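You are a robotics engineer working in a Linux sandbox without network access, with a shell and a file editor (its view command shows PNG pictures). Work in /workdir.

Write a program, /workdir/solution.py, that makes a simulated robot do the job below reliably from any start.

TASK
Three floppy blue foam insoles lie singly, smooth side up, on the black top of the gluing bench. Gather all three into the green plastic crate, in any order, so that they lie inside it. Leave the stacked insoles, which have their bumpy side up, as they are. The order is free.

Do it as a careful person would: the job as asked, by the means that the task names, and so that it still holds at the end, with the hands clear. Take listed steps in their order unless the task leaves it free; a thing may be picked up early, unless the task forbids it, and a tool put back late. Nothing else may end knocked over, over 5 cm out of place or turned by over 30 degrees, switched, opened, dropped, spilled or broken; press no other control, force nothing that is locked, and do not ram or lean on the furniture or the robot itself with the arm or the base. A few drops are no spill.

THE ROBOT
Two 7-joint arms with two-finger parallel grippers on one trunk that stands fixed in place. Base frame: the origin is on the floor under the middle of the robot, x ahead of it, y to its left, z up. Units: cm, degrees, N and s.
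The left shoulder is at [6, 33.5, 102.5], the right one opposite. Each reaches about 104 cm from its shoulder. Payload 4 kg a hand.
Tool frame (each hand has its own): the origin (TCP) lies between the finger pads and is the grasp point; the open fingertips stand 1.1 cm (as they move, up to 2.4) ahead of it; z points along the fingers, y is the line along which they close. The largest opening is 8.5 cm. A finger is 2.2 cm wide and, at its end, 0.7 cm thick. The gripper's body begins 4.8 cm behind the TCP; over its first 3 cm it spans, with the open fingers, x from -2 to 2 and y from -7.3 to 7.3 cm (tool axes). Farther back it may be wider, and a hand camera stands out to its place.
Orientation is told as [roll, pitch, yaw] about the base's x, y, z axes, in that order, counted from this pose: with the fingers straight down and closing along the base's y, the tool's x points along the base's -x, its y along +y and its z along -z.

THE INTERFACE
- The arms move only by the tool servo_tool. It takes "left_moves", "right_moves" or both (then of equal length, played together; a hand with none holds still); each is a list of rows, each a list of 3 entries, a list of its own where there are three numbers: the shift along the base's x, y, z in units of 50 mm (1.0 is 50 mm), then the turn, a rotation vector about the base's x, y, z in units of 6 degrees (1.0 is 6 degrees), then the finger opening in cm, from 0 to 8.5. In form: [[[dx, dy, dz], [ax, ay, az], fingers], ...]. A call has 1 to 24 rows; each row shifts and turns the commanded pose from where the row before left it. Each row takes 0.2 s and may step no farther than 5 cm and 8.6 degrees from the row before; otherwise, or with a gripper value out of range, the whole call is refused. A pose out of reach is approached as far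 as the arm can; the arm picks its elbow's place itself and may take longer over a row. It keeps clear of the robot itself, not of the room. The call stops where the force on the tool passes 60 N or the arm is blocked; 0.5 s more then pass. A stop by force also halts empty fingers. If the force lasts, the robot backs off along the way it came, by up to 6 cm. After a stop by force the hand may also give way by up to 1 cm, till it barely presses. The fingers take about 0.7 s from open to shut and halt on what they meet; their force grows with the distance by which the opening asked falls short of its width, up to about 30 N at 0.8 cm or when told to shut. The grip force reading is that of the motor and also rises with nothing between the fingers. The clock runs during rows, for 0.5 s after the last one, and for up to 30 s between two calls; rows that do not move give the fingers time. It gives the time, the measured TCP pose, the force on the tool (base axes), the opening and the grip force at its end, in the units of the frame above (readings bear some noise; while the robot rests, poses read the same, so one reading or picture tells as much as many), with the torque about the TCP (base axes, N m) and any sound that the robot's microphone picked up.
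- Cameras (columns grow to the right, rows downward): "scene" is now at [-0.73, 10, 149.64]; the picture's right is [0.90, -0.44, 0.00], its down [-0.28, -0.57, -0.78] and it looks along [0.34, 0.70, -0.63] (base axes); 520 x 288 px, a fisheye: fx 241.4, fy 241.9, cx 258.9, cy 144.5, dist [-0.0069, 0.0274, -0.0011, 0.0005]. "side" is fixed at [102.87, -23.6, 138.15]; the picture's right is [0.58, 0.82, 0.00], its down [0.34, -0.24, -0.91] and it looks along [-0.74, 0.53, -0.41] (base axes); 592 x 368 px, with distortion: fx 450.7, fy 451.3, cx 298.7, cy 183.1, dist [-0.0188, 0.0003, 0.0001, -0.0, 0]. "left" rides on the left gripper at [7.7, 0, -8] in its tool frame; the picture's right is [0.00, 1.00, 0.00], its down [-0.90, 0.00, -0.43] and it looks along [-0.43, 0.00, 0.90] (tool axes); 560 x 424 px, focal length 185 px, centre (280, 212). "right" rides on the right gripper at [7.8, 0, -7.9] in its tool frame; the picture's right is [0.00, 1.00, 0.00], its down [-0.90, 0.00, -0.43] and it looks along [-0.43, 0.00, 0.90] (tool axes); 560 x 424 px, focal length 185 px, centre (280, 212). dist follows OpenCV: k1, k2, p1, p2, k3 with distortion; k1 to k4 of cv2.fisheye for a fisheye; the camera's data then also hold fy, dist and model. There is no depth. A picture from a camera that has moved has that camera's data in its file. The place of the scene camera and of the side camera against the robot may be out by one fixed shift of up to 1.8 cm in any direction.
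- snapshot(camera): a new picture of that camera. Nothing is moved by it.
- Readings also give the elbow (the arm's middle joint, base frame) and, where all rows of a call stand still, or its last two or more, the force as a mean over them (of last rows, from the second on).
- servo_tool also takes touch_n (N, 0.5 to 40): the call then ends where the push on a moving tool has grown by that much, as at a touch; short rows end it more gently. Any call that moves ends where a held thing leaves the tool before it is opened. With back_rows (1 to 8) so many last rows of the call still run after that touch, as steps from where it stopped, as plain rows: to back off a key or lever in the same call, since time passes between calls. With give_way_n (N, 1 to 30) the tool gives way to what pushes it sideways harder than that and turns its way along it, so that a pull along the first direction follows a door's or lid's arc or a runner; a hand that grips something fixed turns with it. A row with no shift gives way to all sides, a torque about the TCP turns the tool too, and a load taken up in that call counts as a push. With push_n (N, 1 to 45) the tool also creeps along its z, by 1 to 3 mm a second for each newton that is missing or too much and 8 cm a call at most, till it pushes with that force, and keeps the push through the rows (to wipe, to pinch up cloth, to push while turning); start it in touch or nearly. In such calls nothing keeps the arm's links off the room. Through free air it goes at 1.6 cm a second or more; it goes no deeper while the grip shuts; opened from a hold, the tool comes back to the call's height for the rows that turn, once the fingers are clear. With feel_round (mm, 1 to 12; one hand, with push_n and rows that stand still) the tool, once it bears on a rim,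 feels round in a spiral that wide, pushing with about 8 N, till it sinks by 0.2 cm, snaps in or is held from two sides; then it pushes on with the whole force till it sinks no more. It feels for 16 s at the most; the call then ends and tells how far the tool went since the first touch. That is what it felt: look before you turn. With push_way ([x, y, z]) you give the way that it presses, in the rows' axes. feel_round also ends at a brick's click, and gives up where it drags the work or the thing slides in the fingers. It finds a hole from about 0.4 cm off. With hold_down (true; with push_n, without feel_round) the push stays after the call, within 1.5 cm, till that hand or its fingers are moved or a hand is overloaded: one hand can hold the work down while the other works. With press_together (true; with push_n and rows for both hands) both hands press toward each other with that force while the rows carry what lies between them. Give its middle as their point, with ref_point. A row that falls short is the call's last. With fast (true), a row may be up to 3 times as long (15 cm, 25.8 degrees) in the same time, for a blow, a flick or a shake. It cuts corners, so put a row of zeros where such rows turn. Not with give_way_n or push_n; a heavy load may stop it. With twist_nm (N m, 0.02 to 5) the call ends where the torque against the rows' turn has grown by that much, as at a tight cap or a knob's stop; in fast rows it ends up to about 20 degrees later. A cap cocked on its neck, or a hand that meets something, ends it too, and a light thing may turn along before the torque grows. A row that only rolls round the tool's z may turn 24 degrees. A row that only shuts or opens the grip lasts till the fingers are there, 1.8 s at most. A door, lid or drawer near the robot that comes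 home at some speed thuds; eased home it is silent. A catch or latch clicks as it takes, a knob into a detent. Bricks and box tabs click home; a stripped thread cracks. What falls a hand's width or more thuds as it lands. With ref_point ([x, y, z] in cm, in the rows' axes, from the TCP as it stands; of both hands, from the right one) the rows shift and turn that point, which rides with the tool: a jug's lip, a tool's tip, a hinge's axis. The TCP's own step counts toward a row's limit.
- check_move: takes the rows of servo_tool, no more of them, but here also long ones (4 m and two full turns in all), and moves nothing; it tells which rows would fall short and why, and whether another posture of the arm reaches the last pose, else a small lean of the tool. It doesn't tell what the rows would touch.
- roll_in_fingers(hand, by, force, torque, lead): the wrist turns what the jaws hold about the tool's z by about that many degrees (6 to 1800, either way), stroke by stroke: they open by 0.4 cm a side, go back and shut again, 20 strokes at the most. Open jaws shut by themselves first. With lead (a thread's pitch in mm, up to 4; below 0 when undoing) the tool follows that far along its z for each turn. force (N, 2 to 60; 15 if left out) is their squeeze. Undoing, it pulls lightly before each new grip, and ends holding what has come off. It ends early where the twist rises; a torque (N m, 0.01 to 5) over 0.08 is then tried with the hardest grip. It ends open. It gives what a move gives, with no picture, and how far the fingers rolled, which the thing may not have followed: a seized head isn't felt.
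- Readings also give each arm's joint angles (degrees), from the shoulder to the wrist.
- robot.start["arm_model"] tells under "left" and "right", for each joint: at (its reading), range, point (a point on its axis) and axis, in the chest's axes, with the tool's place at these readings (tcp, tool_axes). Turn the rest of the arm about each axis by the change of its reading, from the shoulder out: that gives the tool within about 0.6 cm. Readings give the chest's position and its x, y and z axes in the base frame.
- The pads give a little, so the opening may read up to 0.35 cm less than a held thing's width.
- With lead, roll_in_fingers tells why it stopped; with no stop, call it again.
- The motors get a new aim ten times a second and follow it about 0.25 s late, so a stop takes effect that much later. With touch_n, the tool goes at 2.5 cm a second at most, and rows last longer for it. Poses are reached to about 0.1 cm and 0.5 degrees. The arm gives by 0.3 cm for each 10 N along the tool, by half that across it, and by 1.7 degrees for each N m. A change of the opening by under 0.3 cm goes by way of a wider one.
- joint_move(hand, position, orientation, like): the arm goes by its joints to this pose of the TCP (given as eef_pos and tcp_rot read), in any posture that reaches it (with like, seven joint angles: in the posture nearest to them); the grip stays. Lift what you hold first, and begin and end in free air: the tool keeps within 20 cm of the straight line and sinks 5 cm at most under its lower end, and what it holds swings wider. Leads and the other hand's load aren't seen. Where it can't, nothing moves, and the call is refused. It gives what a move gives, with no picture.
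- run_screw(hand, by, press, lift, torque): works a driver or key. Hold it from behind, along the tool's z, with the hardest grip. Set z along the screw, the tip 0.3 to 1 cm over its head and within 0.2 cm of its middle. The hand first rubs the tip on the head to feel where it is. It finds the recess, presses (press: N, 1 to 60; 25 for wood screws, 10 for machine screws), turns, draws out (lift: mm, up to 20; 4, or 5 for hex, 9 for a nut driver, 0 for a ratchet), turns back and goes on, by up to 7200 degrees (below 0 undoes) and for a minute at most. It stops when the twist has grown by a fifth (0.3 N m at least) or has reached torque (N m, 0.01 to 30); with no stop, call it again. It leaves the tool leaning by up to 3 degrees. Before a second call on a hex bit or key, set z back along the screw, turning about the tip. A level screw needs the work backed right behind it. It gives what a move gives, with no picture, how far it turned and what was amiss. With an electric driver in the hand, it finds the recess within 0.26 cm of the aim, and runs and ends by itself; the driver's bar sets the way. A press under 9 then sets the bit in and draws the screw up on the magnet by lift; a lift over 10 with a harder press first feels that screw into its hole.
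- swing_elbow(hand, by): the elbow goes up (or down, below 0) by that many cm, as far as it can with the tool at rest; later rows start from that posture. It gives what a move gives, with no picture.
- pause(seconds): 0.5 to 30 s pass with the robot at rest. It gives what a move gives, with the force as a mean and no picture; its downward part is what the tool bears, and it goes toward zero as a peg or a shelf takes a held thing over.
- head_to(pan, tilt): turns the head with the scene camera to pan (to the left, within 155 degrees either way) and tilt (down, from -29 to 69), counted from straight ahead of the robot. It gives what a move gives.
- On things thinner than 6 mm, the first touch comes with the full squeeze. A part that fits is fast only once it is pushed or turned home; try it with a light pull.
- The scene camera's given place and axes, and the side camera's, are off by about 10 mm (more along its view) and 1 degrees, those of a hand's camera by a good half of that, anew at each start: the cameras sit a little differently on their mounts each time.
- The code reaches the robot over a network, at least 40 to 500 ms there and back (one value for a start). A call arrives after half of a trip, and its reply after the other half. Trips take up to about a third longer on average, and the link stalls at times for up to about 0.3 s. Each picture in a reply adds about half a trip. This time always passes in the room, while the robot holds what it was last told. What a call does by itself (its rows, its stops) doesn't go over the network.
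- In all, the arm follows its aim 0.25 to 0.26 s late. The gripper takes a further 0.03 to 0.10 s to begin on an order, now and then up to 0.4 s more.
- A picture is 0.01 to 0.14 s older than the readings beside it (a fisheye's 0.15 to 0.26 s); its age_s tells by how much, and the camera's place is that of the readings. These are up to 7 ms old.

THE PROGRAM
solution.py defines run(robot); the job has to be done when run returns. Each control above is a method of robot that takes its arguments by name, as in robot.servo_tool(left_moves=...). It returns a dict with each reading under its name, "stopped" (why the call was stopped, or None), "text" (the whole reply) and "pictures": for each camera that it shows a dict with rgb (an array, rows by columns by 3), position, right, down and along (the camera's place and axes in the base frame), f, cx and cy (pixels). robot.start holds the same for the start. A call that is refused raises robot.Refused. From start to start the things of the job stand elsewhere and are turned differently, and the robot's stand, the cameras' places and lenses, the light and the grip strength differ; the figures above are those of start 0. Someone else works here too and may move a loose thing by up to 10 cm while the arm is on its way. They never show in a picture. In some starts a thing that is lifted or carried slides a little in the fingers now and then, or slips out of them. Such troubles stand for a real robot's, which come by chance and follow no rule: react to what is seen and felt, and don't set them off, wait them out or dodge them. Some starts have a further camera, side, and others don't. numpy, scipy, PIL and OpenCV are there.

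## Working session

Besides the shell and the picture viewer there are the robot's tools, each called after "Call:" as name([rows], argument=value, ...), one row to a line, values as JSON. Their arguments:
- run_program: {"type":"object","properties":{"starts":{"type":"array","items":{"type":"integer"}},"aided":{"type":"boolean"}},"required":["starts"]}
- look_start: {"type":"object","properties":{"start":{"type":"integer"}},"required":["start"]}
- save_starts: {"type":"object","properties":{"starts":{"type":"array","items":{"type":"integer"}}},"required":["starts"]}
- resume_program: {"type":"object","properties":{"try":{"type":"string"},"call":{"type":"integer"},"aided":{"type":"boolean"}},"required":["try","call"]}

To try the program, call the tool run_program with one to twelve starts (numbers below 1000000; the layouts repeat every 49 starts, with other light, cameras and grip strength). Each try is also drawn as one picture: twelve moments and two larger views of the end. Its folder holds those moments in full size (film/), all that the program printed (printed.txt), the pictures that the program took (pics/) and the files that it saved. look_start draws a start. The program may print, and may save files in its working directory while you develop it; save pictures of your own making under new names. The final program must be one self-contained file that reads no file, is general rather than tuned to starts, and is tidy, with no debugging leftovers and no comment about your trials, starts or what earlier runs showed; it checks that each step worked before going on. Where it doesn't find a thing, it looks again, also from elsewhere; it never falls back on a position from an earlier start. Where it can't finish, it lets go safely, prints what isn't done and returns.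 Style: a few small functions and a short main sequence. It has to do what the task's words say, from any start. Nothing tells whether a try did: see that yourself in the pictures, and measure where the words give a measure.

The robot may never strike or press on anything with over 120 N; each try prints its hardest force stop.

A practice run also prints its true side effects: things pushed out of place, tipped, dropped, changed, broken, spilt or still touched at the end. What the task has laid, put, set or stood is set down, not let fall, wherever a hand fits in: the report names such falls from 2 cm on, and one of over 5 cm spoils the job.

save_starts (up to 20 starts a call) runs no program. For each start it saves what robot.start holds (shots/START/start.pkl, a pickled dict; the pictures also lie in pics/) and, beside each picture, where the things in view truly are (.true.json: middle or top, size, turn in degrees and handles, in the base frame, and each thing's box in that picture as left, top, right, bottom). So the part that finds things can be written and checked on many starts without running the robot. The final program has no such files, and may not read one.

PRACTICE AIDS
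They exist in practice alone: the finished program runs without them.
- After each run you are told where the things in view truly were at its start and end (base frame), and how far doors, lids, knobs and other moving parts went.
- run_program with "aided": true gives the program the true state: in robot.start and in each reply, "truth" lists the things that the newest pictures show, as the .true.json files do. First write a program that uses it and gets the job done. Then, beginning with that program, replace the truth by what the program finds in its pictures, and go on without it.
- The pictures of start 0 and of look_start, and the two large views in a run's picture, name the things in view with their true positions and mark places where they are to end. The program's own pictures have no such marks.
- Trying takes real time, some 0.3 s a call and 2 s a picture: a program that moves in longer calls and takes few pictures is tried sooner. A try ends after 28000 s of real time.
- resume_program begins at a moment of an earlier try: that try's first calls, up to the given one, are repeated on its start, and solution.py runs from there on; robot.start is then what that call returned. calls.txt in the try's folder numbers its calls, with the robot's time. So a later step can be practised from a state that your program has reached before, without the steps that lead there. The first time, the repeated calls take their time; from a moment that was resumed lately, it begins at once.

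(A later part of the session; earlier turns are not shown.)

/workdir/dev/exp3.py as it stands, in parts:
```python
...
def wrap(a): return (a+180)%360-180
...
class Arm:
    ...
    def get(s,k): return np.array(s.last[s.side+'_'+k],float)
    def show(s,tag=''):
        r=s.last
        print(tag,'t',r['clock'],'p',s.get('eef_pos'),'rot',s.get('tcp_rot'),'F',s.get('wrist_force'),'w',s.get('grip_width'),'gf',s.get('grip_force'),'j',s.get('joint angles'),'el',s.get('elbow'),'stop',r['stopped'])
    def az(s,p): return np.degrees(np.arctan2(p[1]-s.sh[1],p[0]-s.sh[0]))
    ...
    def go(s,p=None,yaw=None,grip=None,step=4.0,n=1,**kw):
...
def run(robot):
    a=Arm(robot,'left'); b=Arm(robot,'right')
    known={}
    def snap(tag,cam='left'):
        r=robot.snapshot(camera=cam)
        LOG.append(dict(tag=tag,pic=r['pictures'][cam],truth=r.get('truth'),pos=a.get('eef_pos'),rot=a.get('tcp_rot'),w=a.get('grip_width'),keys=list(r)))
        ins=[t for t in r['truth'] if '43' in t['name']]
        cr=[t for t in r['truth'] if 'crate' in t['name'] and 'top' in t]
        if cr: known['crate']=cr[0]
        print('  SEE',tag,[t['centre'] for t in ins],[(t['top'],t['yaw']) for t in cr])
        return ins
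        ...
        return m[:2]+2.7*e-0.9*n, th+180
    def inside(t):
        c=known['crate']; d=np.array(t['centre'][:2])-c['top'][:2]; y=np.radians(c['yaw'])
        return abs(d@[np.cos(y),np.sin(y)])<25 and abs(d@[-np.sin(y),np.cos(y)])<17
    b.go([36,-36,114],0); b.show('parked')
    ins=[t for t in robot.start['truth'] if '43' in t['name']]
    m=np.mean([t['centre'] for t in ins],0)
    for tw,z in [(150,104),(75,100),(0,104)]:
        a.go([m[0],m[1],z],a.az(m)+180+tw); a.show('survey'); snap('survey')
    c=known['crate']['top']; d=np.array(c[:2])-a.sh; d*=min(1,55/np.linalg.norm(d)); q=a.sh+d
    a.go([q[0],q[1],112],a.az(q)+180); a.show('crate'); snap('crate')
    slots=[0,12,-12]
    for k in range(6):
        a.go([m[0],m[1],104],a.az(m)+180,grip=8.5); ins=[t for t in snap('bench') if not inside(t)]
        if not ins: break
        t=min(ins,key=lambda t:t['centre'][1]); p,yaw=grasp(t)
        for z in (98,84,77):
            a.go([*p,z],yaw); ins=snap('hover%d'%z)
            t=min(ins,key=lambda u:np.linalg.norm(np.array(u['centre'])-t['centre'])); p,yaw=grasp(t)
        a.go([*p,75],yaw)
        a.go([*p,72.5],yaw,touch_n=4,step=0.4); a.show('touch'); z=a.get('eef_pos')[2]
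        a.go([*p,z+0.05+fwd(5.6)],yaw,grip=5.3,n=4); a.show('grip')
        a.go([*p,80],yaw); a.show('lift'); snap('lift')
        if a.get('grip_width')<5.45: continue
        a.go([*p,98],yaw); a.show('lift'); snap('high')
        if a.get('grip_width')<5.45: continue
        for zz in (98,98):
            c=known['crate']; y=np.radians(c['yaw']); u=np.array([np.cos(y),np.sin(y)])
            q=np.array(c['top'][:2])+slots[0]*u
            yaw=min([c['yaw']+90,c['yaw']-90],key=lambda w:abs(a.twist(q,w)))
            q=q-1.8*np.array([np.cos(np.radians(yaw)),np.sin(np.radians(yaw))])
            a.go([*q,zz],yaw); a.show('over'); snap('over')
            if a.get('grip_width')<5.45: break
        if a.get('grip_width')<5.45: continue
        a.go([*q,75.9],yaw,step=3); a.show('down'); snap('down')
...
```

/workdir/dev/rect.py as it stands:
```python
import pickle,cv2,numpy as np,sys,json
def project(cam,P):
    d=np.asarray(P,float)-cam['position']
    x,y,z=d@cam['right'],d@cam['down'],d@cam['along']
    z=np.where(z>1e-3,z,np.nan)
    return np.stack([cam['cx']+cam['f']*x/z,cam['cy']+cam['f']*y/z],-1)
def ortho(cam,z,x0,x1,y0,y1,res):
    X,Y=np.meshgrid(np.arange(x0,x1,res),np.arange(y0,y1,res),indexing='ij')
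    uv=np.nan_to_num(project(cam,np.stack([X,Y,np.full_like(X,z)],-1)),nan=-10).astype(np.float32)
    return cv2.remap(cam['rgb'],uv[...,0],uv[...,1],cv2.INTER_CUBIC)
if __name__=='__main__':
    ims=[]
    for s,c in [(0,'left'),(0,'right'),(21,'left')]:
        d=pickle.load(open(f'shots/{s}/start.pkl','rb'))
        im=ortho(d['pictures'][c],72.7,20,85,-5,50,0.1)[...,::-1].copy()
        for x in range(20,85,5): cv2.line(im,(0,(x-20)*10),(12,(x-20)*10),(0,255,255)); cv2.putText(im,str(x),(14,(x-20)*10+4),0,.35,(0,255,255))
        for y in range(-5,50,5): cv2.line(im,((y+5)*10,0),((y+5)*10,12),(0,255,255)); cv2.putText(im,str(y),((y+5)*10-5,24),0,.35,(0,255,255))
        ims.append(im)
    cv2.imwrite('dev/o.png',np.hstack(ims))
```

View /workdir/dev/m1.png

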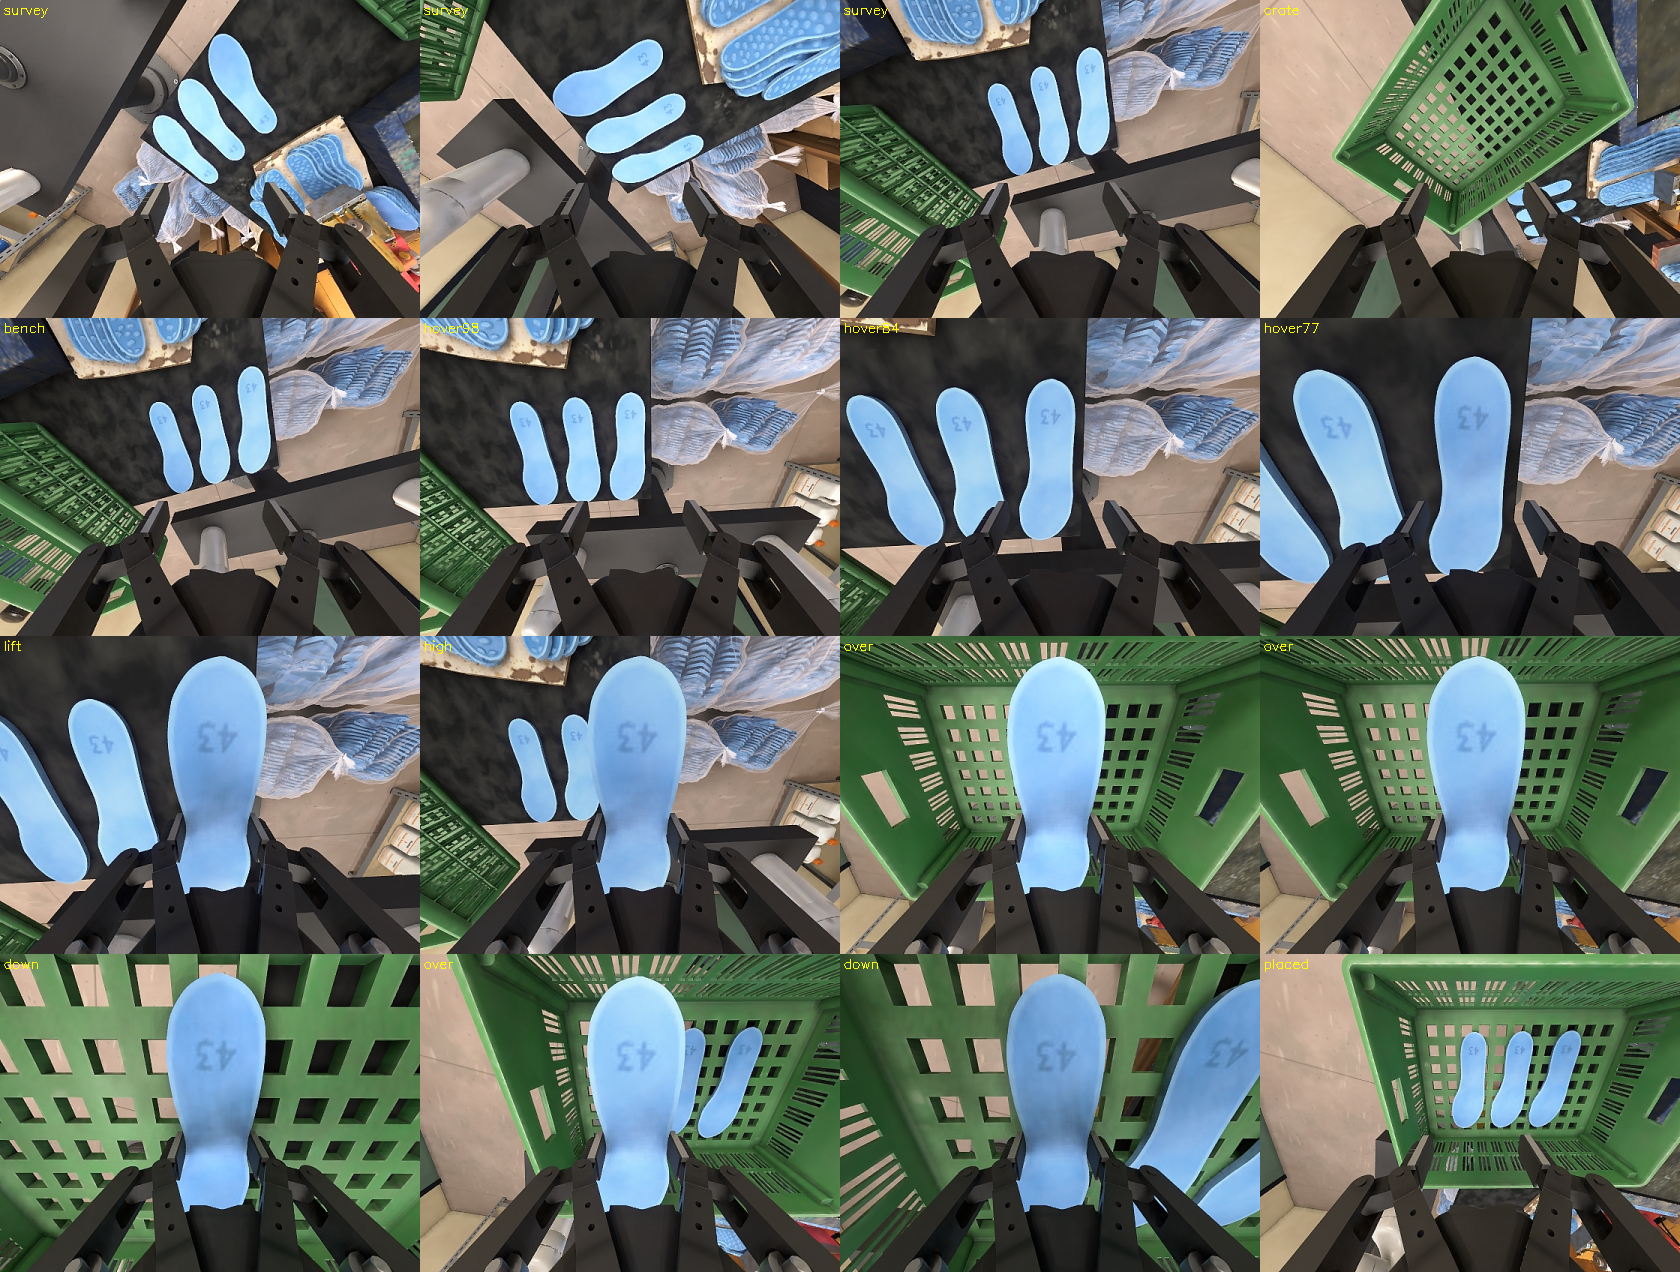

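```bash
cd /workdir; python3 - <<'E'
import pickle,sys,json,numpy as np,cv2
sys.path.insert(0,'dev')
from rect import project,ortho
for s in range(0,30):
    d=pickle.load(open(f'shots/{s}/start.pkl','rb'))
    out=[]
    for c in ['left','right']:
        p=d['pictures'][c]; hsv=cv2.cvtColor(p['rgb'],cv2.COLOR_RGB2HSV)
        T=[t for t in json.load(open(f'shots/{s}/pics/000_{c}.true.json'))['things'] if '43' in t['name']]
        v=[]
        for t in T:
            u=project(p,np.array(t['centre'])).astype(int)
            if 0<=u[0]<560: v.append(hsv[u[1],u[0]])
        g=hsv[(hsv[...,0]>45)&(hsv[...,0]<85)&(hsv[...,1]>70)&(hsv[...,2]>30)]
        v=np.array(v)
        out.append(f"{v.min(0)}{v.max(0)}" if len(v) else '-')
        if c=='left': out.append('G '+str(np.percentile(g,[5,95],axis=0).astype(int).T.tolist()))
    print(s,*out)
E
for s in 0 1 5 6 9; do grep "SEE" runs/005_start$s/printed.txt | grep -E "bench|hover77" | cut -c1-90 | head -7; done | head -40 | awk 'NR%7<3'
```

```text
0 [103 121 240][106 130 255] G [[54, 62], [77, 140], [49, 146]] [105 111 228][105 124 255]
1 [105 125 205][106 128 220] G [[54, 63], [76, 141], [47, 120]] [105 107 216][106 120 235]
2 [105 133 167][106 136 195] G [[54, 61], [80, 133], [43, 111]] [106 128 187][106 135 219]
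3 [105 113 226][105 120 242] G [[51, 59], [79, 134], [57, 142]] [105 114 216][105 132 235]
4 [ 99  82 243][102  92 246] G [[50, 57], [86, 134], [68, 168]] [100  81 240][103 111 242]
5 [102  94 239][103 103 241] G [[51, 60], [74, 137], [52, 165]] [102 104 253][104 122 255]
6 [104 104 239][105 111 248] G [[53, 60], [77, 131], [50, 146]] [104 111 243][105 129 255]
7 [100  99 254][103 109 255] G [[54, 60], [75, 126], [61, 165]] [104 107 253][105 122 255]
8 [103 102 224][105 107 232] G [[49, 57], [79, 144], [56, 151]] [104 118 246][105 134 255]
9 [105 115 236][105 120 241] G [[52, 59], [81, 127], [59, 144]] [105 103 255][105 115 255]
10 [103 121 239][105 135 255] G [[56, 63], [75, 136], [51, 139]] [105 112 182][105 122 210]
11 [104  98 225][105 103 229] G [[48, 56], [86, 141], [56, 145]] [104 102 233][105 114 241]
12 [105 120 233][106 125 238] G [[51, 58], [78, 144], [48, 147]] [105 127 221][105 135 227]
13 [105 123 214][105 127 245] G [[51, 60], [80, 131], [50, 134]] [106 136 206][106 141 236]
14 [105 126 225][106 129 247] G [[51, 63], [76, 131], [50, 142]] [106 116 214][106 118 237]
15 [ 94  54 228][101  78 231] G [[46, 54], [91, 150], [64, 155]] [ 97  76 229][101 108 232]
16 [104 109 238][104 112 251] G [[49, 58], [87, 141], [61, 163]] [104 101 192][104 112 208]
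17 [103 102 237][105 115 245] G [[52, 59], [75, 128], [58, 164]] [103 107 243][105 126 254]
18 [104 104 245][106 125 249] G [[57, 63], [72, 123], [60, 166]] [101 105 255][106 135 255]
19 [105 122 217][105 129 238] G [[54, 61], [81, 137], [53, 140]] [104 116 227][105 135 247]
20 [102 117 249][104 125 255] G [[51, 59], [80, 134], [55, 160]] [103 108 221][104 120 241]
21 [101  93 241][104 108 242] G [[55, 61], [77, 132], [62, 155]] [102 100 236][105 125 238]
22 [105 130 226][106 130 237] G [[55, 64], [74, 136], [46, 140]] [105 113 205][105 121 217]
23 [ 96  75 254][102  98 255] G [[53, 61], [75, 129], [67, 173]] [101  90 254][105 124 255]
24 [ 97  90 253][101 105 255] G [[54, 61], [80, 138], [62, 172]] [ 97  87 253][102 115 255]
25 [103 100 255][105 108 255] G [[54, 61], [74, 123], [56, 164]] [ 99  86 255][102  99 255]
26 [104 122 218][105 130 238] G [[53, 60], [84, 139], [46, 112]] [104 114 199][105 124 225]
27 [104 104 235][105 115 245] G [[51, 59], [80, 131], [63, 145]] [105 109 241][105 131 250]
28 [105 126 223][106 130 240] G [[54, 62], [76, 138], [46, 122]] [105 117 210][106 126 234]
29 [104  97 220][106 111 246] G [[48, 58], [83, 146], [48, 134]] [106 124 198][107 135 228]
  SEE bench [[39.4, 23.0, 72.5], [39.4, 35.0, 72.5], [39.4, 11.0, 72.5]] [([31.9, 77.8, 73
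  SEE hover77 [[39.4, 23.0, 72.5], [39.4, 35.0, 72.5], [39.4, 11.0, 72.5]] [([31.9, 77.8, 
  SEE bench [[38.2, 68.3, 73.7], [23.4, 87.0, 73.7], [30.8, 77.7, 73.7]] [([31.9, 77.8, 73
  SEE bench [[39.4, 18.0, 72.5], [39.4, 30.0, 72.5], [39.4, 6.0, 72.5]] [([29.4, 74.8, 73.
  SEE hover77 [[39.4, 18.0, 72.5], [39.4, 30.0, 72.5], [39.4, 6.0, 72.5]] [([29.4, 74.8, 7
  SEE bench [[35.5, 65.0, 73.7], [21.1, 84.4, 73.7], [28.2, 74.7, 73.7]] [([29.4, 74.8, 73
  SEE bench [[39.4, 23.0, 72.5], [39.4, 35.0, 72.5], [39.4, 11.0, 72.5]] [([28.3, 76.7, 73
  SEE hover77 [[39.4, 23.0, 72.5], [39.4, 35.0, 72.5], [39.4, 11.0, 72.5]] [([28.3, 76.7, 
  SEE bench [[39.6, 79.3, 73.7], [16.8, 72.1, 73.7], [28.2, 75.7, 73.7]] [([28.3, 76.7, 73
  SEE bench [[39.4, 23.0, 72.5], [39.4, 35.0, 72.5], [39.4, 11.0, 72.5]] [([33.4, 75.3, 73
  SEE hover77 [[39.4, 23.0, 72.5], [39.4, 35.0, 72.5], [39.4, 11.0, 72.5]] []
  SEE bench [[44.4, 72.1, 73.7], [20.9, 77.0, 73.7], [32.8, 74.4, 73.7]] [([33.4, 75.3, 73
  SEE bench [[39.4, 23.0, 72.5], [39.4, 35.0, 72.5], [39.4, 11.0, 72.5]] [([31.7, 78.7, 73
  SEE hover77 [[39.4, 23.0, 72.5], [39.4, 35.0, 72.5], [39.4, 11.0, 72.5]] []
  SEE bench [[41.2, 62.7, 74.3], [26.7, 69.2, 74.4], [37.8, 66.4, 73.7]] [([31.7, 78.7, 73
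```

```bash
cd /workdir; python3 - <<'E'
s=open('dev/exp3.py').read()
s=s.replace("LOG=[]\n","LOG=[]\n_f=open('log.txt','w')\ndef print(*a):\n    _f.write(' '.join(map(str,a))+'\\n'); _f.flush()\nnp.set_printoptions(suppress=True)\n")
s=s.replace("known={}","known={'crate':dict(top=[32,75,73],yaw=0)}")
s=s.replace("""        a.go([m[0],m[1],z],a.az(m)+180+tw); a.show""","""        if tw==150:
            a.last=robot.joint_move(hand='left',position=[m[0],m[1],110],orientation=[0,0,wrap(a.az(m)+180+tw)],like=[-a.az(m),10,0,90,0,80,-150]); a.show('jm'); print(a.last['text'][-300:])
        a.go([m[0],m[1],z],a.az(m)+180+tw); a.show""")
s=s.replace("for zz in (98,98):","for zz in (108,98):")
s=s.replace("if a.get('grip_width')<5.45: continue","if a.get('grip_width')<5.45:\n            print('LOST'); a.go([*a.get('eef_pos')[:2],104]); snap('lost'); continue")
open('dev/exp3.py','w').write(s)
E
cp dev/exp3.py solution.py
```

```text
(no output)
```

Call:
run_program(starts=[7,8,9,11,12,13,15,16,17,18,22,25], aided=true)

```text
start 7: the program ran to its end; ended at 140 s after 85 calls; force stops 0; side effects: none; picture: runs/006_start7/film.png
truly, at the start (base frame, cm): size 43 right insole middle [39.4, 23.0, 72.5]; spare crate top [29.9, 75.1, 73.2], turned 166.0 degrees; size 43 right insole middle [39.4, 35.0, 72.5]; size 43 right insole middle [39.4, 11.0, 72.5]
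truly, at the end (base frame, cm): size 43 right insole middle [17.2, 77.2, 73.7]; size 43 right insole middle [40.8, 71.5, 73.7]; size 43 right insole middle [29.2, 75.1, 73.7]
truly, parts that move: gluer switch turns from -45 (shut) to 45 (open) degrees: -45 at the start, -45 to -45 on the way, -45 at the end; belt switch turns from -45 (shut) to 45 (open) degrees: -45 at the start, -45 to -45 on the way, -45 at the end; glue roller turns from 0 (shut) to 360 (open) degrees: 0 at the start, 0 to 0 on the way, 0 at the end; belt speed dial turns from -45 (shut) to 45 (open) degrees: -45 at the start, -45 to -45 on the way, -45 at the end

start 8: the program ran to its end; ended at 128 s after 85 calls; force stops 0; side effects: none; picture: runs/006_start8/film.png
truly, at the start (base frame, cm): size 43 right insole middle [39.4, 23.0, 72.5]; spare crate top [28.1, 74.1, 73.2], turned -19.0 degrees; size 43 right insole middle [39.4, 35.0, 72.5]; size 43 right insole middle [39.4, 11.0, 72.5]
truly, at the end (base frame, cm): size 43 right insole middle [38.7, 69.4, 73.7]; size 43 right insole middle [16.0, 77.4, 73.7]; size 43 right insole middle [27.4, 73.5, 73.7]
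truly, parts that move: gluer switch turns from -45 (shut) to 45 (open) degrees: -45 at the start, -45 to -45 on the way, -45 at the end; belt switch turns from -45 (shut) to 45 (open) degrees: -45 at the start, -45 to -45 on the way, -45 at the end; glue roller turns from 0 (shut) to 360 (open) degrees: 0 at the start, 0 to 0 on the way, 0 at the end; belt speed dial turns from -45 (shut) to 45 (open) degrees: -45 at the start, -45 to -45 on the way, -45 at the end

start 9: the program ran to its end; ended at 119 s after 85 calls; force stops 0; side effects: none; picture: runs/006_start9/film.png
truly, at the start (base frame, cm): size 43 right insole middle [39.4, 23.0, 72.5]; spare crate top [31.7, 78.7, 73.2], turned -42.0 degrees; size 43 right insole middle [39.4, 35.0, 72.5]; size 43 right insole middle [39.4, 11.0, 72.5]
truly, at the end (base frame, cm): size 43 right insole middle [39.6, 70.3, 73.7]; spare crate top [31.7, 78.7, 73.2], turned -42.0 degrees; size 43 right insole middle [21.8, 86.5, 73.7]; size 43 right insole middle [30.7, 78.5, 73.7]
truly, parts that move: gluer switch turns from -45 (shut) to 45 (open) degrees: -45 at the start, -45 to -45 on the way, -45 at the end; glue roller turns from 0 (shut) to 360 (open) degrees: 0 at the start, 0 to 0 on the way, 0 at the end

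start 11: the program ran to its end; ended at 123 s after 85 calls; force stops 0; side effects: none; picture: runs/006_start11/film.png
truly, at the start (base frame, cm): size 43 right insole middle [39.4, 18.0, 72.5]; spare crate top [29.0, 83.7, 73.2], turned -31.0 degrees; size 43 right insole middle [39.4, 30.0, 72.5]; size 43 right insole middle [39.4, 6.0, 72.5]
truly, at the end (base frame, cm): size 43 right insole middle [38.5, 76.5, 73.7]; size 43 right insole middle [18.4, 89.1, 73.7]; size 43 right insole middle [28.1, 83.6, 73.7]
truly, parts that move: glue roller turns from 0 (shut) to 360 (open) degrees: 0 at the start, 0 to 0 on the way, 0 at the end

start 12: the program ran to its end; ended at 162 s after 85 calls; force stops 0; side effects: none; picture: runs/006_start12/film.png
truly, at the start (base frame, cm): size 43 right insole middle [44.4, 28.0, 72.5]; spare crate top [34.7, 93.0, 73.2], turned 110.0 degrees; size 43 right insole middle [44.4, 40.0, 72.5]; size 43 right insole middle [44.4, 16.0, 72.5]
truly, at the end (base frame, cm): size 43 right insole middle [30.9, 99.8, 74.0]; spare crate top [34.7, 93.0, 73.2], turned 110.0 degrees; size 43 right insole middle [37.6, 81.7, 73.7]; size 43 right insole middle [33.8, 93.1, 73.7]
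truly, parts that move: gluer switch turns from -45 (shut) to 45 (open) degrees: -45 at the start, -45 to -45 on the way, -45 at the end; belt switch turns from -45 (shut) to 45 (open) degrees: -45 at the start, -45 to -45 on the way, -45 at the end; belt speed dial turns from -45 (shut) to 45 (open) degrees: -45 at the start, -45 to -45 on the way, -45 at the end; heater switch turns from -45 (shut) to 45 (open) degrees: -45 at the start, -45 to -45 on the way, -45 at the end; temperature dial turns from -45 (shut) to 45 (open) degrees: 0 at the start, 0 to 0 on the way, 0 at the end; glue roller turns from 0 (shut) to 360 (open) degrees: 0 at the start, 0 to 0 on the way, 0 at the end

start 13: the program ran to its end; ended at 125 s after 85 calls; force stops 0; side effects: none; picture: runs/006_start13/film.png
truly, at the start (base frame, cm): size 43 right insole middle [39.4, 23.0, 72.5]; spare crate top [30.9, 80.9, 73.2], turned 43.0 degrees; size 43 right insole middle [39.4, 35.0, 72.5]; size 43 right insole middle [39.4, 11.0, 72.5]
truly, at the end (base frame, cm): size 43 right insole middle [40.3, 88.1, 73.7]; spare crate top [30.9, 80.9, 73.2], turned 43.0 degrees; size 43 right insole middle [22.4, 71.5, 73.7]; size 43 right insole middle [31.0, 80.0, 73.7]
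truly, parts that move: gluer switch turns from -45 (shut) to 45 (open) degrees: -45 at the start, -45 to -45 on the way, -45 at the end; belt switch turns from -45 (shut) to 45 (open) degrees: -45 at the start, -45 to -45 on the way, -45 at the end; belt speed dial turns from -45 (shut) to 45 (open) degrees: -45 at the start, -45 to -45 on the way, -45 at the end; glue roller turns from 0 (shut) to 360 (open) degrees: 0 at the start, 0 to 0 on the way, 0 at the end; heater switch turns from -45 (shut) to 45 (open) degrees: -45 at the start, -45 to -45 on the way, -45 at the end; temperature dial turns from -45 (shut) to 45 (open) degrees: 0 at the start, 0 to 0 on the way, 0 at the end; emergency stop slides from 0 (shut) to 7 (open) mm: 0 at the start, 0 to 0 on the way, 0 at the end

start 15: the program ran to its end; ended at 143 s after 85 calls; force stops 0; side effects: none; picture: runs/006_start15/film.png
truly, at the start (base frame, cm): size 43 right insole middle [39.4, 18.0, 72.5]; spare crate top [28.1, 71.8, 73.2], turned 70.0 degrees; size 43 right insole middle [39.4, 30.0, 72.5]; size 43 right insole middle [39.4, 6.0, 72.5]
truly, at the end (base frame, cm): size 43 right insole middle [31.5, 83.9, 73.7]; spare crate top [28.1, 71.8, 73.2], turned 70.0 degrees; size 43 right insole middle [22.8, 61.4, 73.7]; size 43 right insole middle [27.6, 72.8, 73.7]
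truly, parts that move: belt switch turns from -45 (shut) to 45 (open) degrees: -45 at the start, -45 to -45 on the way, -45 at the end; glue roller turns from 0 (shut) to 360 (open) degrees: 0 at the start, 0 to 0 on the way, 0 at the end; gluer switch turns from -45 (shut) to 45 (open) degrees: -45 at the start, -45 to -45 on the way, -45 at the end; belt speed dial turns from -45 (shut) to 45 (open) degrees: -45 at the start, -45 to -45 on the way, -45 at the end; heater switch turns from -45 (shut) to 45 (open) degrees: -45 at the start, -45 to -45 on the way, -45 at the end; pressure roller turns from 0 (shut) to 360 (open) degrees: 0 at the start, 0 to 0 on the way, 0 at the end

start 16: the program ran to its end; ended at 134 s after 85 calls; force stops 0; side effects: none; picture: runs/006_start16/film.png
truly, at the start (base frame, cm): size 43 right insole middle [39.4, 23.0, 72.5]; spare crate top [31.8, 78.1, 73.2], turned -87.0 degrees; size 43 right insole middle [39.4, 35.0, 72.5]; size 43 right insole middle [39.4, 11.0, 72.5]
truly, at the end (base frame, cm): size 43 right insole middle [31.6, 66.7, 73.7]; spare crate top [31.8, 78.1, 73.2], turned -87.0 degrees; size 43 right insole middle [30.3, 89.0, 73.7]; size 43 right insole middle [30.9, 78.3, 73.7]
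truly, parts that move: glue roller turns from 0 (shut) to 360 (open) degrees: 0 at the start, 0 to 0 on the way, 0 at the end

start 17: the program ran to its end; ended at 133 s after 85 calls; force stops 0; side effects: none; picture: runs/006_start17/film.png
truly, at the start (base frame, cm): size 43 right insole middle [39.4, 23.0, 72.5]; spare crate top [33.8, 80.8, 73.2], turned -60.0 degrees; size 43 right insole middle [39.4, 35.0, 72.5]; size 43 right insole middle [39.4, 11.0, 72.5]
truly, at the end (base frame, cm): size 43 right insole middle [38.5, 70.7, 73.7]; size 43 right insole middle [26.6, 91.1, 73.7]; size 43 right insole middle [32.8, 80.7, 73.7]
truly, parts that move: gluer switch turns from -45 (shut) to 45 (open) degrees: -45 at the start, -45 to -45 on the way, -45 at the end; belt switch turns from -45 (shut) to 45 (open) degrees: -45 at the start, -45 to -45 on the way, -45 at the end; belt speed dial turns from -45 (shut) to 45 (open) degrees: -45 at the start, -45 to -45 on the way, -45 at the end; heater switch turns from -45 (shut) to 45 (open) degrees: -45 at the start, -45 to -45 on the way, -45 at the end; glue roller turns from 0 (shut) to 360 (open) degrees: 0 at the start, 0 to 0 on the way, 0 at the end; temperature dial turns from -45 (shut) to 45 (open) degrees: 0 at the start, 0 to 0 on the way, 0 at the end

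start 18: the program ran to its end; ended at 121 s after 85 calls; force stops 0; side effects: none; picture: runs/006_start18/film.png
truly, at the start (base frame, cm): size 43 right insole middle [39.4, 23.0, 72.5]; spare crate top [30.6, 79.0, 73.2], turned 47.0 degrees; size 43 right insole middle [39.4, 35.0, 72.5]; size 43 right insole middle [39.4, 11.0, 72.5]
truly, at the end (base frame, cm): size 43 right insole middle [38.9, 87.0, 73.7]; spare crate top [30.6, 79.0, 73.2], turned 47.0 degrees; size 43 right insole middle [22.8, 69.2, 73.7]; size 43 right insole middle [30.9, 78.1, 73.7]
truly, parts that move: belt switch turns from -45 (shut) to 45 (open) degrees: -45 at the start, -45 to -45 on the way, -45 at the end; gluer switch turns from -45 (shut) to 45 (open) degrees: -45 at the start, -45 to -45 on the way, -45 at the end; glue roller turns from 0 (shut) to 360 (open) degrees: 0 at the start, 0 to 0 on the way, 0 at the end; belt speed dial turns from -45 (shut) to 45 (open) degrees: -45 at the start, -45 to -45 on the way, -45 at the end; heater switch turns from -45 (shut) to 45 (open) degrees: -45 at the start, -45 to -45 on the way, -45 at the end; temperature dial turns from -45 (shut) to 45 (open) degrees: 0 at the start, 0 to 0 on the way, 0 at the end

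start 22: the program ran to its end; ended at 128 s after 85 calls; force stops 0; side effects: none; picture: runs/006_start22/film.png
truly, at the start (base frame, cm): size 43 right insole middle [39.4, 23.0, 72.5]; spare crate top [32.6, 89.8, 73.2], turned 124.0 degrees; size 43 right insole middle [39.4, 35.0, 72.5]; size 43 right insole middle [39.4, 11.0, 72.5]
truly, at the end (base frame, cm): size 43 right insole middle [24.9, 99.8, 73.7]; spare crate top [32.6, 89.8, 73.2], turned 124.0 degrees; size 43 right insole middle [38.2, 79.7, 73.7]; size 43 right insole middle [31.7, 89.8, 73.7]
truly, parts that move: gluer switch turns from -45 (shut) to 45 (open) degrees: -45 at the start, -45 to -45 on the way, -45 at the end; belt switch turns from -45 (shut) to 45 (open) degrees: -45 at the start, -45 to -45 on the way, -45 at the end; belt speed dial turns from -45 (shut) to 45 (open) degrees: -45 at the start, -45 to -45 on the way, -45 at the end; heater switch turns from -45 (shut) to 45 (open) degrees: -45 at the start, -45 to -45 on the way, -45 at the end; temperature dial turns from -45 (shut) to 45 (open) degrees: 0 at the start, 0 to 0 on the way, 0 at the end; glue roller turns from 0 (shut) to 360 (open) degrees: 0 at the start, 0 to 0 on the way, 0 at the end; emergency stop slides from 0 (shut) to 7 (open) mm: 0 at the start, 0 to 0 on the way, 0 at the end; pressure roller turns from 0 (shut) to 360 (open) degrees: 0 at the start, 0 to 0 on the way, 0 at the end

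start 25: the program ran to its end; ended at 142 s after 85 calls; force stops 0; side effects: none; picture: runs/006_start25/film.png
truly, at the start (base frame, cm): size 43 right insole middle [39.4, 18.0, 72.5]; spare crate top [31.7, 72.6, 73.2], turned -17.0 degrees; size 43 right insole middle [39.4, 30.0, 72.5]; size 43 right insole middle [39.4, 6.0, 72.5]
truly, at the end (base frame, cm): size 43 right insole middle [42.3, 68.3, 73.7]; spare crate top [31.7, 72.6, 73.2], turned -17.0 degrees; size 43 right insole middle [19.3, 75.7, 73.7]; size 43 right insole middle [30.9, 71.8, 73.7]
truly, parts that move: belt speed dial turns from -45 (shut) to 45 (open) degrees: -45 at the start, -45 to -45 on the way, -45 at the end; glue roller turns from 0 (shut) to 360 (open) degrees: 0 at the start, 0 to 0 on the way, 0 at the end; heater switch turns from -45 (shut) to 45 (open) degrees: -45 at the start, -45 to -45 on the way, -45 at the end
```

```bash
cd /workdir; python3 - <<'E'
import pickle,glob,numpy as np,re
for d in sorted(glob.glob('runs/006_*')):
    L=pickle.load(open(d+'/log.pkl','rb'))
    tb=set(); cr=set(); hand=[]
    for l in L:
        for t in l['truth']:
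            if '43' in t['name']:
                c=np.array(t['centre'])
                if c[2]<73: tb.add(tuple(t['centre'][:2]))
                elif l['tag'] in('lift','high','over','down') and np.linalg.norm(c-l['pos'])<6:
                    hand.append(round(c[2]-l['pos'][2],1))
            if 'crate' in t['name'] and 'top' in t: cr.add((*t['top'],t['yaw']))
    txt=open(d+'/log.txt').read()
    J=np.array([[float(x) for x in m.split()] for m in re.findall(r' j \[([^\]]*)\]',txt)][1:])
    E=np.array([[float(x) for x in m.split()] for m in re.findall(r' el \[([^\]]*)\]',txt)][1:])
    W=[float(m) for m in re.findall(r'(?:lift|over|down) t.* w (\S+)',txt)]; G=[float(m) for m in re.findall(r'(?:lift|over|down) t.* gf (\S+)',txt)]
    print(d[-7:],len(tb),len(cr),'dz',min(hand),max(hand),'j3',J[:,2].min(),J[:,2].max(),'j7',J[:,6].min(),J[:,6].max(),'elz',E[:,2].min(),'w',min(W),max(W),'gf',min(G),max(G))
E
grep -A6 "^jm" runs/006_start9/log.txt | cut -c1-250; grep -E "^over|^down" runs/006_start12/log.txt | cut -c1-200 | sed -n 4,6p; cat runs/006_start12/calls.txt | sed -n 1,8p
```

```text
start11 3 1 dz -2.0 -1.7 j3 -17.6 28.0 j7 -149.0 32.7 elz 124.63 w 5.62 5.64 gf 12.4 13.3
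start12 3 1 dz -1.9 -1.6 j3 -23.4 24.4 j7 -148.9 49.8 elz 111.15 w 5.51 5.6 gf 12.7 14.1
start13 3 1 dz -2.0 -1.6 j3 -10.7 40.3 j7 -149.0 9.7 elz 118.83 w 5.56 5.59 gf 12.5 14.0
start15 3 1 dz -1.8 -1.6 j3 -16.9 28.5 j7 -149.4 93.9 elz 127.63 w 5.75 5.8 gf 11.0 12.4
start16 3 1 dz -1.8 -1.5 j3 -14.3 25.3 j7 -149.2 67.3 elz 122.88 w 5.7 5.78 gf 11.4 12.1
start17 3 1 dz -1.8 -1.6 j3 -13.7 25.5 j7 -148.6 46.7 elz 122.4 w 5.51 5.58 gf 13.2 14.7
start18 3 1 dz -2.0 -1.7 j3 -72.3 38.2 j7 -148.6 9.2 elz 120.44 w 5.5 5.56 gf 13.1 14.5
start22 3 1 dz -1.8 -1.6 j3 -12.4 36.2 j7 -149.2 48.6 elz 112.71 w 5.66 5.74 gf 11.6 12.7
start25 3 1 dz -1.9 -1.7 j3 -18.7 34.6 j7 -149.6 22.5 elz 129.13 w 5.58 5.6 gf 12.7 13.9
_start7 3 1 dz -1.8 -1.6 j3 -14.3 37.4 j7 -149.4 24.4 elz 128.23 w 5.64 5.68 gf 12.2 13.2
_start8 3 1 dz -1.9 -1.7 j3 -15.6 34.0 j7 -149.3 28.6 elz 129.88 w 5.62 5.65 gf 12.2 13.6
_start9 3 1 dz -1.8 -1.6 j3 -16.1 24.3 j7 -149.3 37.9 elz 126.25 w 5.63 5.73 gf 12.2 13.1
jm t 15.9 p [ 39.38  22.96 109.95] rot [  0.   -0.2 -47.5] F [-0.5  0.5 -0.2] w 8.51 gf 0.0 j [  14.2    4.9   -2.4   91.5    0.1   83.5 -149.1] el [  9.71  32.61 144.52] stop None
_torque: [0.03, 0.0, 0.0]
right_grip_width: 8.52
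right_grip_force: 0.1
right_joint angles: [25.2, -3.3, 29.6, 91.9, 1.5, 90.7, -175.7]
right_elbow: [4.35, -34.56, 144.35]
chest position: [0.01, -0.0, 102.48]
over t 101.5 p [ 34.77  90.98 106.43] rot [  -0.3   -0.2 -164.1] F [ 0.2  1.1 -0.9] w 5.57 gf 13.9 j [-63.3  60.5  11.5   2.2 -10.9 117.3  48.1] el [ 22.08  65.89 122.99] stop None
over t 103.8 p [ 34.65  91.09 106.42] rot [  -0.4   -0.2 -164.1] F [-0.1  1.5 -0.3] w 5.57 gf 13.6 j [-63.3  60.1  11.6   3.4 -10.8 116.5  48.4] el [ 22.21  65.84 123.57] stop None
down t 109.0 p [33.45 99.39 87.78] rot [  -0.2    0.2 -161.8] F [-0.2 -0.6 -0.5] w 5.57 gf 13.8 j [-67.3  76.2  19.9   1.8 -19.8 101.9  49.8] el [ 21.1   70.81 112.27] stop None
1 5.7 s servo_tool
2 11.4 s servo_tool
3 14.1 s joint_move
4 15.4 s servo_tool
5 15.8 s snapshot
6 19.0 s servo_tool
7 19.4 s snapshot
8 22.6 s servo_tool
```

```bash
cd /workdir; cat > dev/outline.py <<'E'
import pickle,glob,sys,numpy as np,cv2
from scipy.spatial.transform import Rotation as Rot
from scipy.optimize import least_squares
from scipy.spatial import cKDTree
from scipy.interpolate import splprep,splev
sys.path.insert(0,'dev')
from rect import project
def back(c,uv,z,m=np.zeros(6)):
    A=np.stack([c['right'],c['down'],c['along']],1); o=c['position']+A@m[:3]; A=A@Rot.from_rotvec(m[3:],degrees=True).as_matrix()
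    r=np.c_[(uv[:,0]-c['cx'])/c['f'],(uv[:,1]-c['cy'])/c['f'],np.ones(len(uv))]@A.T
    return o[:2]+r[:,:2]*((z-o[2])/r[:,2:3])
def contour(c,P):
    u=project(c,np.array(P)).astype(int)
    B=c['rgb'][...,2].astype(np.float32); lev=np.median(B[u[1]-3:u[1]+4,u[0]-3:u[0]+4])
    k=4; Bu=cv2.resize(B,None,fx=k,fy=k,interpolation=cv2.INTER_LINEAR)
    n,lab=cv2.connectedComponents((Bu>0.62*lev).astype(np.uint8))
    m=(lab==lab[u[1]*k,u[0]*k]).astype(np.uint8)
    ct=max(cv2.findContours(m,cv2.RETR_EXTERNAL,cv2.CHAIN_APPROX_NONE)[0],key=len)[:,0]
    return (ct[::4]+0.5)/k-0.5
def loc(p,q):
    t=np.radians(q[2]); return (p-q[:2])@np.array([[np.cos(t),-np.sin(t)],[np.sin(t),np.cos(t)]])
outs=[]
for d in ['runs/005_start0','runs/006_start16','runs/006_start13','runs/006_start18']:
    L=pickle.load(open(d+'/log.pkl','rb'))
    V=[(l['pic'],contour(l['pic'],[39.4,23,72.9])) for l in L[:3]]
    i=[k for k,l in enumerate(L) if l['tag']=='hover84'][1]
    ref=(L[i]['pic'],contour(L[i]['pic'],[39.4,23,72.9]))
    def res(m):
        R=back(*ref,72.9,m); N=np.roll(R,-3,0)-np.roll(R,3,0); N=N[:,::-1]*[1,-1]; N/=np.linalg.norm(N,axis=1)[:,None]
        T=cKDTree(R); out=[]
        for v in V:
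            p=back(*v,72.9,m); j=T.query(p)[1]; out.append(((p-R[j])*N[j]).sum(1))
        return np.r_[np.concatenate(out),m*0.1]
    r=least_squares(res,np.zeros(6),loss='soft_l1',f_scale=0.1,diff_step=None,x_scale=1)
    R=back(*ref,72.9,r.x); M=cv2.moments(R.astype(np.float32)); c=np.array([M['m10'],M['m01']])/M['m00']
    print(d,r.x.round(2),'rms',np.std(r.fun).round(3),'centroid',c.round(2),'area',round(M['m00'],1),'len',np.ptp(R[:,0]).round(2))
    outs.append(loc(R-c+[39.4,23],np.array([42,21.85,176.5])))
pickle.dump(outs,open('dev/outs.pkl','wb'))
for a in np.arange(-12,16,1.0):
    row=[]
    for o in outs:
        s=o[np.abs(o[:,0]-a)<0.12]
        if len(s): row.append((s[:,1].min(),s[:,1].max()))
    if row: r=np.mean(row,0); print(a,r.round(2),'w',round(r[1]-r[0],2),'mid',round(r.mean(),2))
print([(o[:,0].min().round(2),o[:,0].max().round(2)) for o in outs])
E
python3 dev/outline.py
```

```text
runs/005_start0 [ 0.29 -0.08  0.29  0.13 -0.51  1.83] rms 0.039 centroid [39.28 22.99] area 190.9 len 26.9
runs/006_start16 [ 0.71  0.18  0.15 -0.36 -1.16  2.46] rms 0.048 centroid [39.27 22.98] area 194.4 len 27.12
runs/006_start13 [ 0.55  0.    0.13 -0.38 -1.01  1.  ] rms 0.046 centroid [39.31 23.18] area 195.8 len 27.28
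runs/006_start18 [ 2.1500e+00 -1.1400e+01 -9.4300e+00 -4.1800e+00 -3.0000e-02  1.4863e+02] rms 6.787 centroid [46.06 15.79] area 389.9 len 40.5
-12.0 [-16.76  -2.91] w 13.85 mid -9.83
-11.0 [-5.47  0.95] w 6.42 mid -2.26
-10.0 [-4.8   1.54] w 6.34 mid -1.63
-9.0 [-5.08  1.84] w 6.92 mid -1.62
-8.0 [-5.22  2.  ] w 7.22 mid -1.61
-7.0 [-5.24  2.14] w 7.38 mid -1.55
-6.0 [-5.19  2.23] w 7.41 mid -1.48
-5.0 [-5.09  2.35] w 7.44 mid -1.37
-4.0 [-4.96  2.47] w 7.43 mid -1.25
-3.0 [-4.83  2.65] w 7.47 mid -1.09
-2.0 [-4.7   2.85] w 7.55 mid -0.93
-1.0 [-4.63  3.02] w 7.65 mid -0.81
0.0 [-4.63  3.21] w 7.84 mid -0.71
1.0 [-4.69  3.41] w 8.1 mid -0.64
2.0 [-4.79  3.62] w 8.42 mid -0.59
3.0 [-4.96  3.83] w 8.79 mid -0.56
4.0 [-5.26  4.03] w 9.29 mid -0.61
5.0 [-5.51  4.22] w 9.73 mid -0.65
6.0 [-5.7   4.33] w 10.03 mid -0.68
7.0 [-5.88  4.37] w 10.26 mid -0.75
8.0 [-5.88  4.42] w 10.3 mid -0.73
9.0 [-5.85  4.43] w 10.28 mid -0.71
10.0 [-5.8   4.26] w 10.07 mid -0.77
11.0 [-5.67  4.02] w 9.7 mid -0.83
12.0 [-5.45  0.6 ] w 6.06 mid -2.42
13.0 [-5.12  3.26] w 8.38 mid -0.93
14.0 [-4.65  2.61] w 7.27 mid -1.02
15.0 [-4.05  1.89] w 5.94 mid -1.08
[(np.float64(-11.65), np.float64(15.49)), (np.float64(-11.74), np.float64(15.64)), (np.float64(-11.8), np.float64(15.73)), (np.float64(-18.87), np.float64(21.15))]
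```

```bash
cd /workdir; python3 - <<'E'
import pickle,numpy as np,cv2
from scipy.interpolate import splprep,splev
outs=pickle.load(open('dev/outs.pkl','rb'))[:3]
def edges(o,a):
    s=o[np.abs(o[:,0]-a)<0.15]; up=s[s[:,1]>s[:,1].mean(),1].mean(); lo=s[s[:,1]<s[:,1].mean(),1].mean(); return lo,up
N=[]
for o in outs:
    for it in range(3):
        A=np.arange(-7,1.1,0.5); mid=[np.mean(edges(o,a)) for a in A]; k,b=np.polyfit(A,mid,1); t=np.arctan(k)
        o=(o-[o[:,0].min()+11.7,b])@np.array([[np.cos(t),-np.sin(t)],[np.sin(t),np.cos(t)]])
    N.append(o)
P=np.vstack(N)
for a in np.arange(-11,15.5,1.0):
    r=np.mean([edges(o,a) for o in N],0); print(a,r.round(2),'w',round(r[1]-r[0],2),'mid',round(r.mean(),2),end=' | ')
print(P[:,0].min(),P[:,0].max())
# resample by arc length
R=[]
for o in N:
    if cv2.contourArea(o.astype(np.float32),True)<0: o=o[::-1]
    j=np.argmin(np.linalg.norm(o-[-11.8,0],axis=1)); o=np.roll(o,-j,0); o=np.vstack([o,o[:1]])
    from scipy.ndimage import gaussian_filter1d as g
    o=g(o,2,axis=0,mode='wrap')
    s=np.r_[0,np.cumsum(np.linalg.norm(np.diff(o,axis=0),axis=1))]
    t=np.linspace(0,s[-1],28,endpoint=False); R.append(np.c_[np.interp(t,s,o[:,0]),np.interp(t,s,o[:,1])])
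R=np.mean(R,0); print(R.round(1).tolist())
M=cv2.moments(R.astype(np.float32)); print(M['m10']/M['m00'],M['m01']/M['m00'])
E
```

```text
-11.0 [-1.74  1.95] w 3.69 mid 0.11 | -10.0 [-2.59  2.76] w 5.35 mid 0.08 | -9.0 [-3.    3.14] w 6.14 mid 0.07 | -8.0 [-3.24  3.29] w 6.53 mid 0.02 | -7.0 [-3.35  3.35] w 6.7 mid -0.0 | -6.0 [-3.37  3.36] w 6.73 mid -0.01 | -5.0 [-3.36  3.34] w 6.7 mid -0.01 | -4.0 [-3.34  3.31] w 6.65 mid -0.01 | -3.0 [-3.29  3.32] w 6.61 mid 0.01 | -2.0 [-3.25  3.32] w 6.57 mid 0.03 | -1.0 [-3.26  3.34] w 6.59 mid 0.04 | 0.0 [-3.35  3.35] w 6.7 mid -0.0 | 1.0 [-3.53  3.41] w 6.94 mid -0.06 | 2.0 [-3.77  3.48] w 7.25 mid -0.15 | 3.0 [-4.07  3.54] w 7.61 mid -0.27 | 4.0 [-4.54  3.63] w 8.17 mid -0.45 | 5.0 [-4.98  3.7 ] w 8.68 mid -0.64 | 6.0 [-5.39  3.67] w 9.06 mid -0.86 | 7.0 [-5.73  3.6 ] w 9.33 mid -1.06 | 8.0 [-5.87  3.53] w 9.4 mid -1.17 | 9.0 [-5.91  3.41] w 9.32 mid -1.25 | 10.0 [-5.98  3.11] w 9.09 mid -1.43 | 11.0 [-5.95  2.75] w 8.7 mid -1.6 | 12.0 [-5.78  2.26] w 8.04 mid -1.76 | 13.0 [-5.49  1.65] w 7.14 mid -1.92 | 14.0 [-5.02  0.78] w 5.8 mid -2.12 | 15.0 [-4.24 -0.26] w 3.99 mid -2.25 | -11.699999868153826 15.895678027890861
[[-11.7, -0.0], [-10.7, -2.0], [-8.8, -3.1], [-6.5, -3.4], [-4.3, -3.3], [-2.0, -3.2], [0.2, -3.4], [2.4, -3.9], [4.5, -4.8], [6.6, -5.6], [8.8, -5.9], [11.0, -5.9], [13.2, -5.4], [15.1, -4.1], [15.6, -2.0], [14.8, 0.0], [13.1, 1.5], [11.2, 2.7], [9.0, 3.4], [6.8, 3.6], [4.6, 3.7], [2.3, 3.5], [0.1, 3.4], [-2.2, 3.3], [-4.5, 3.3], [-6.7, 3.4], [-8.9, 3.2], [-10.9, 2.1]]
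2.736870309681847 -0.6553327939214852
```

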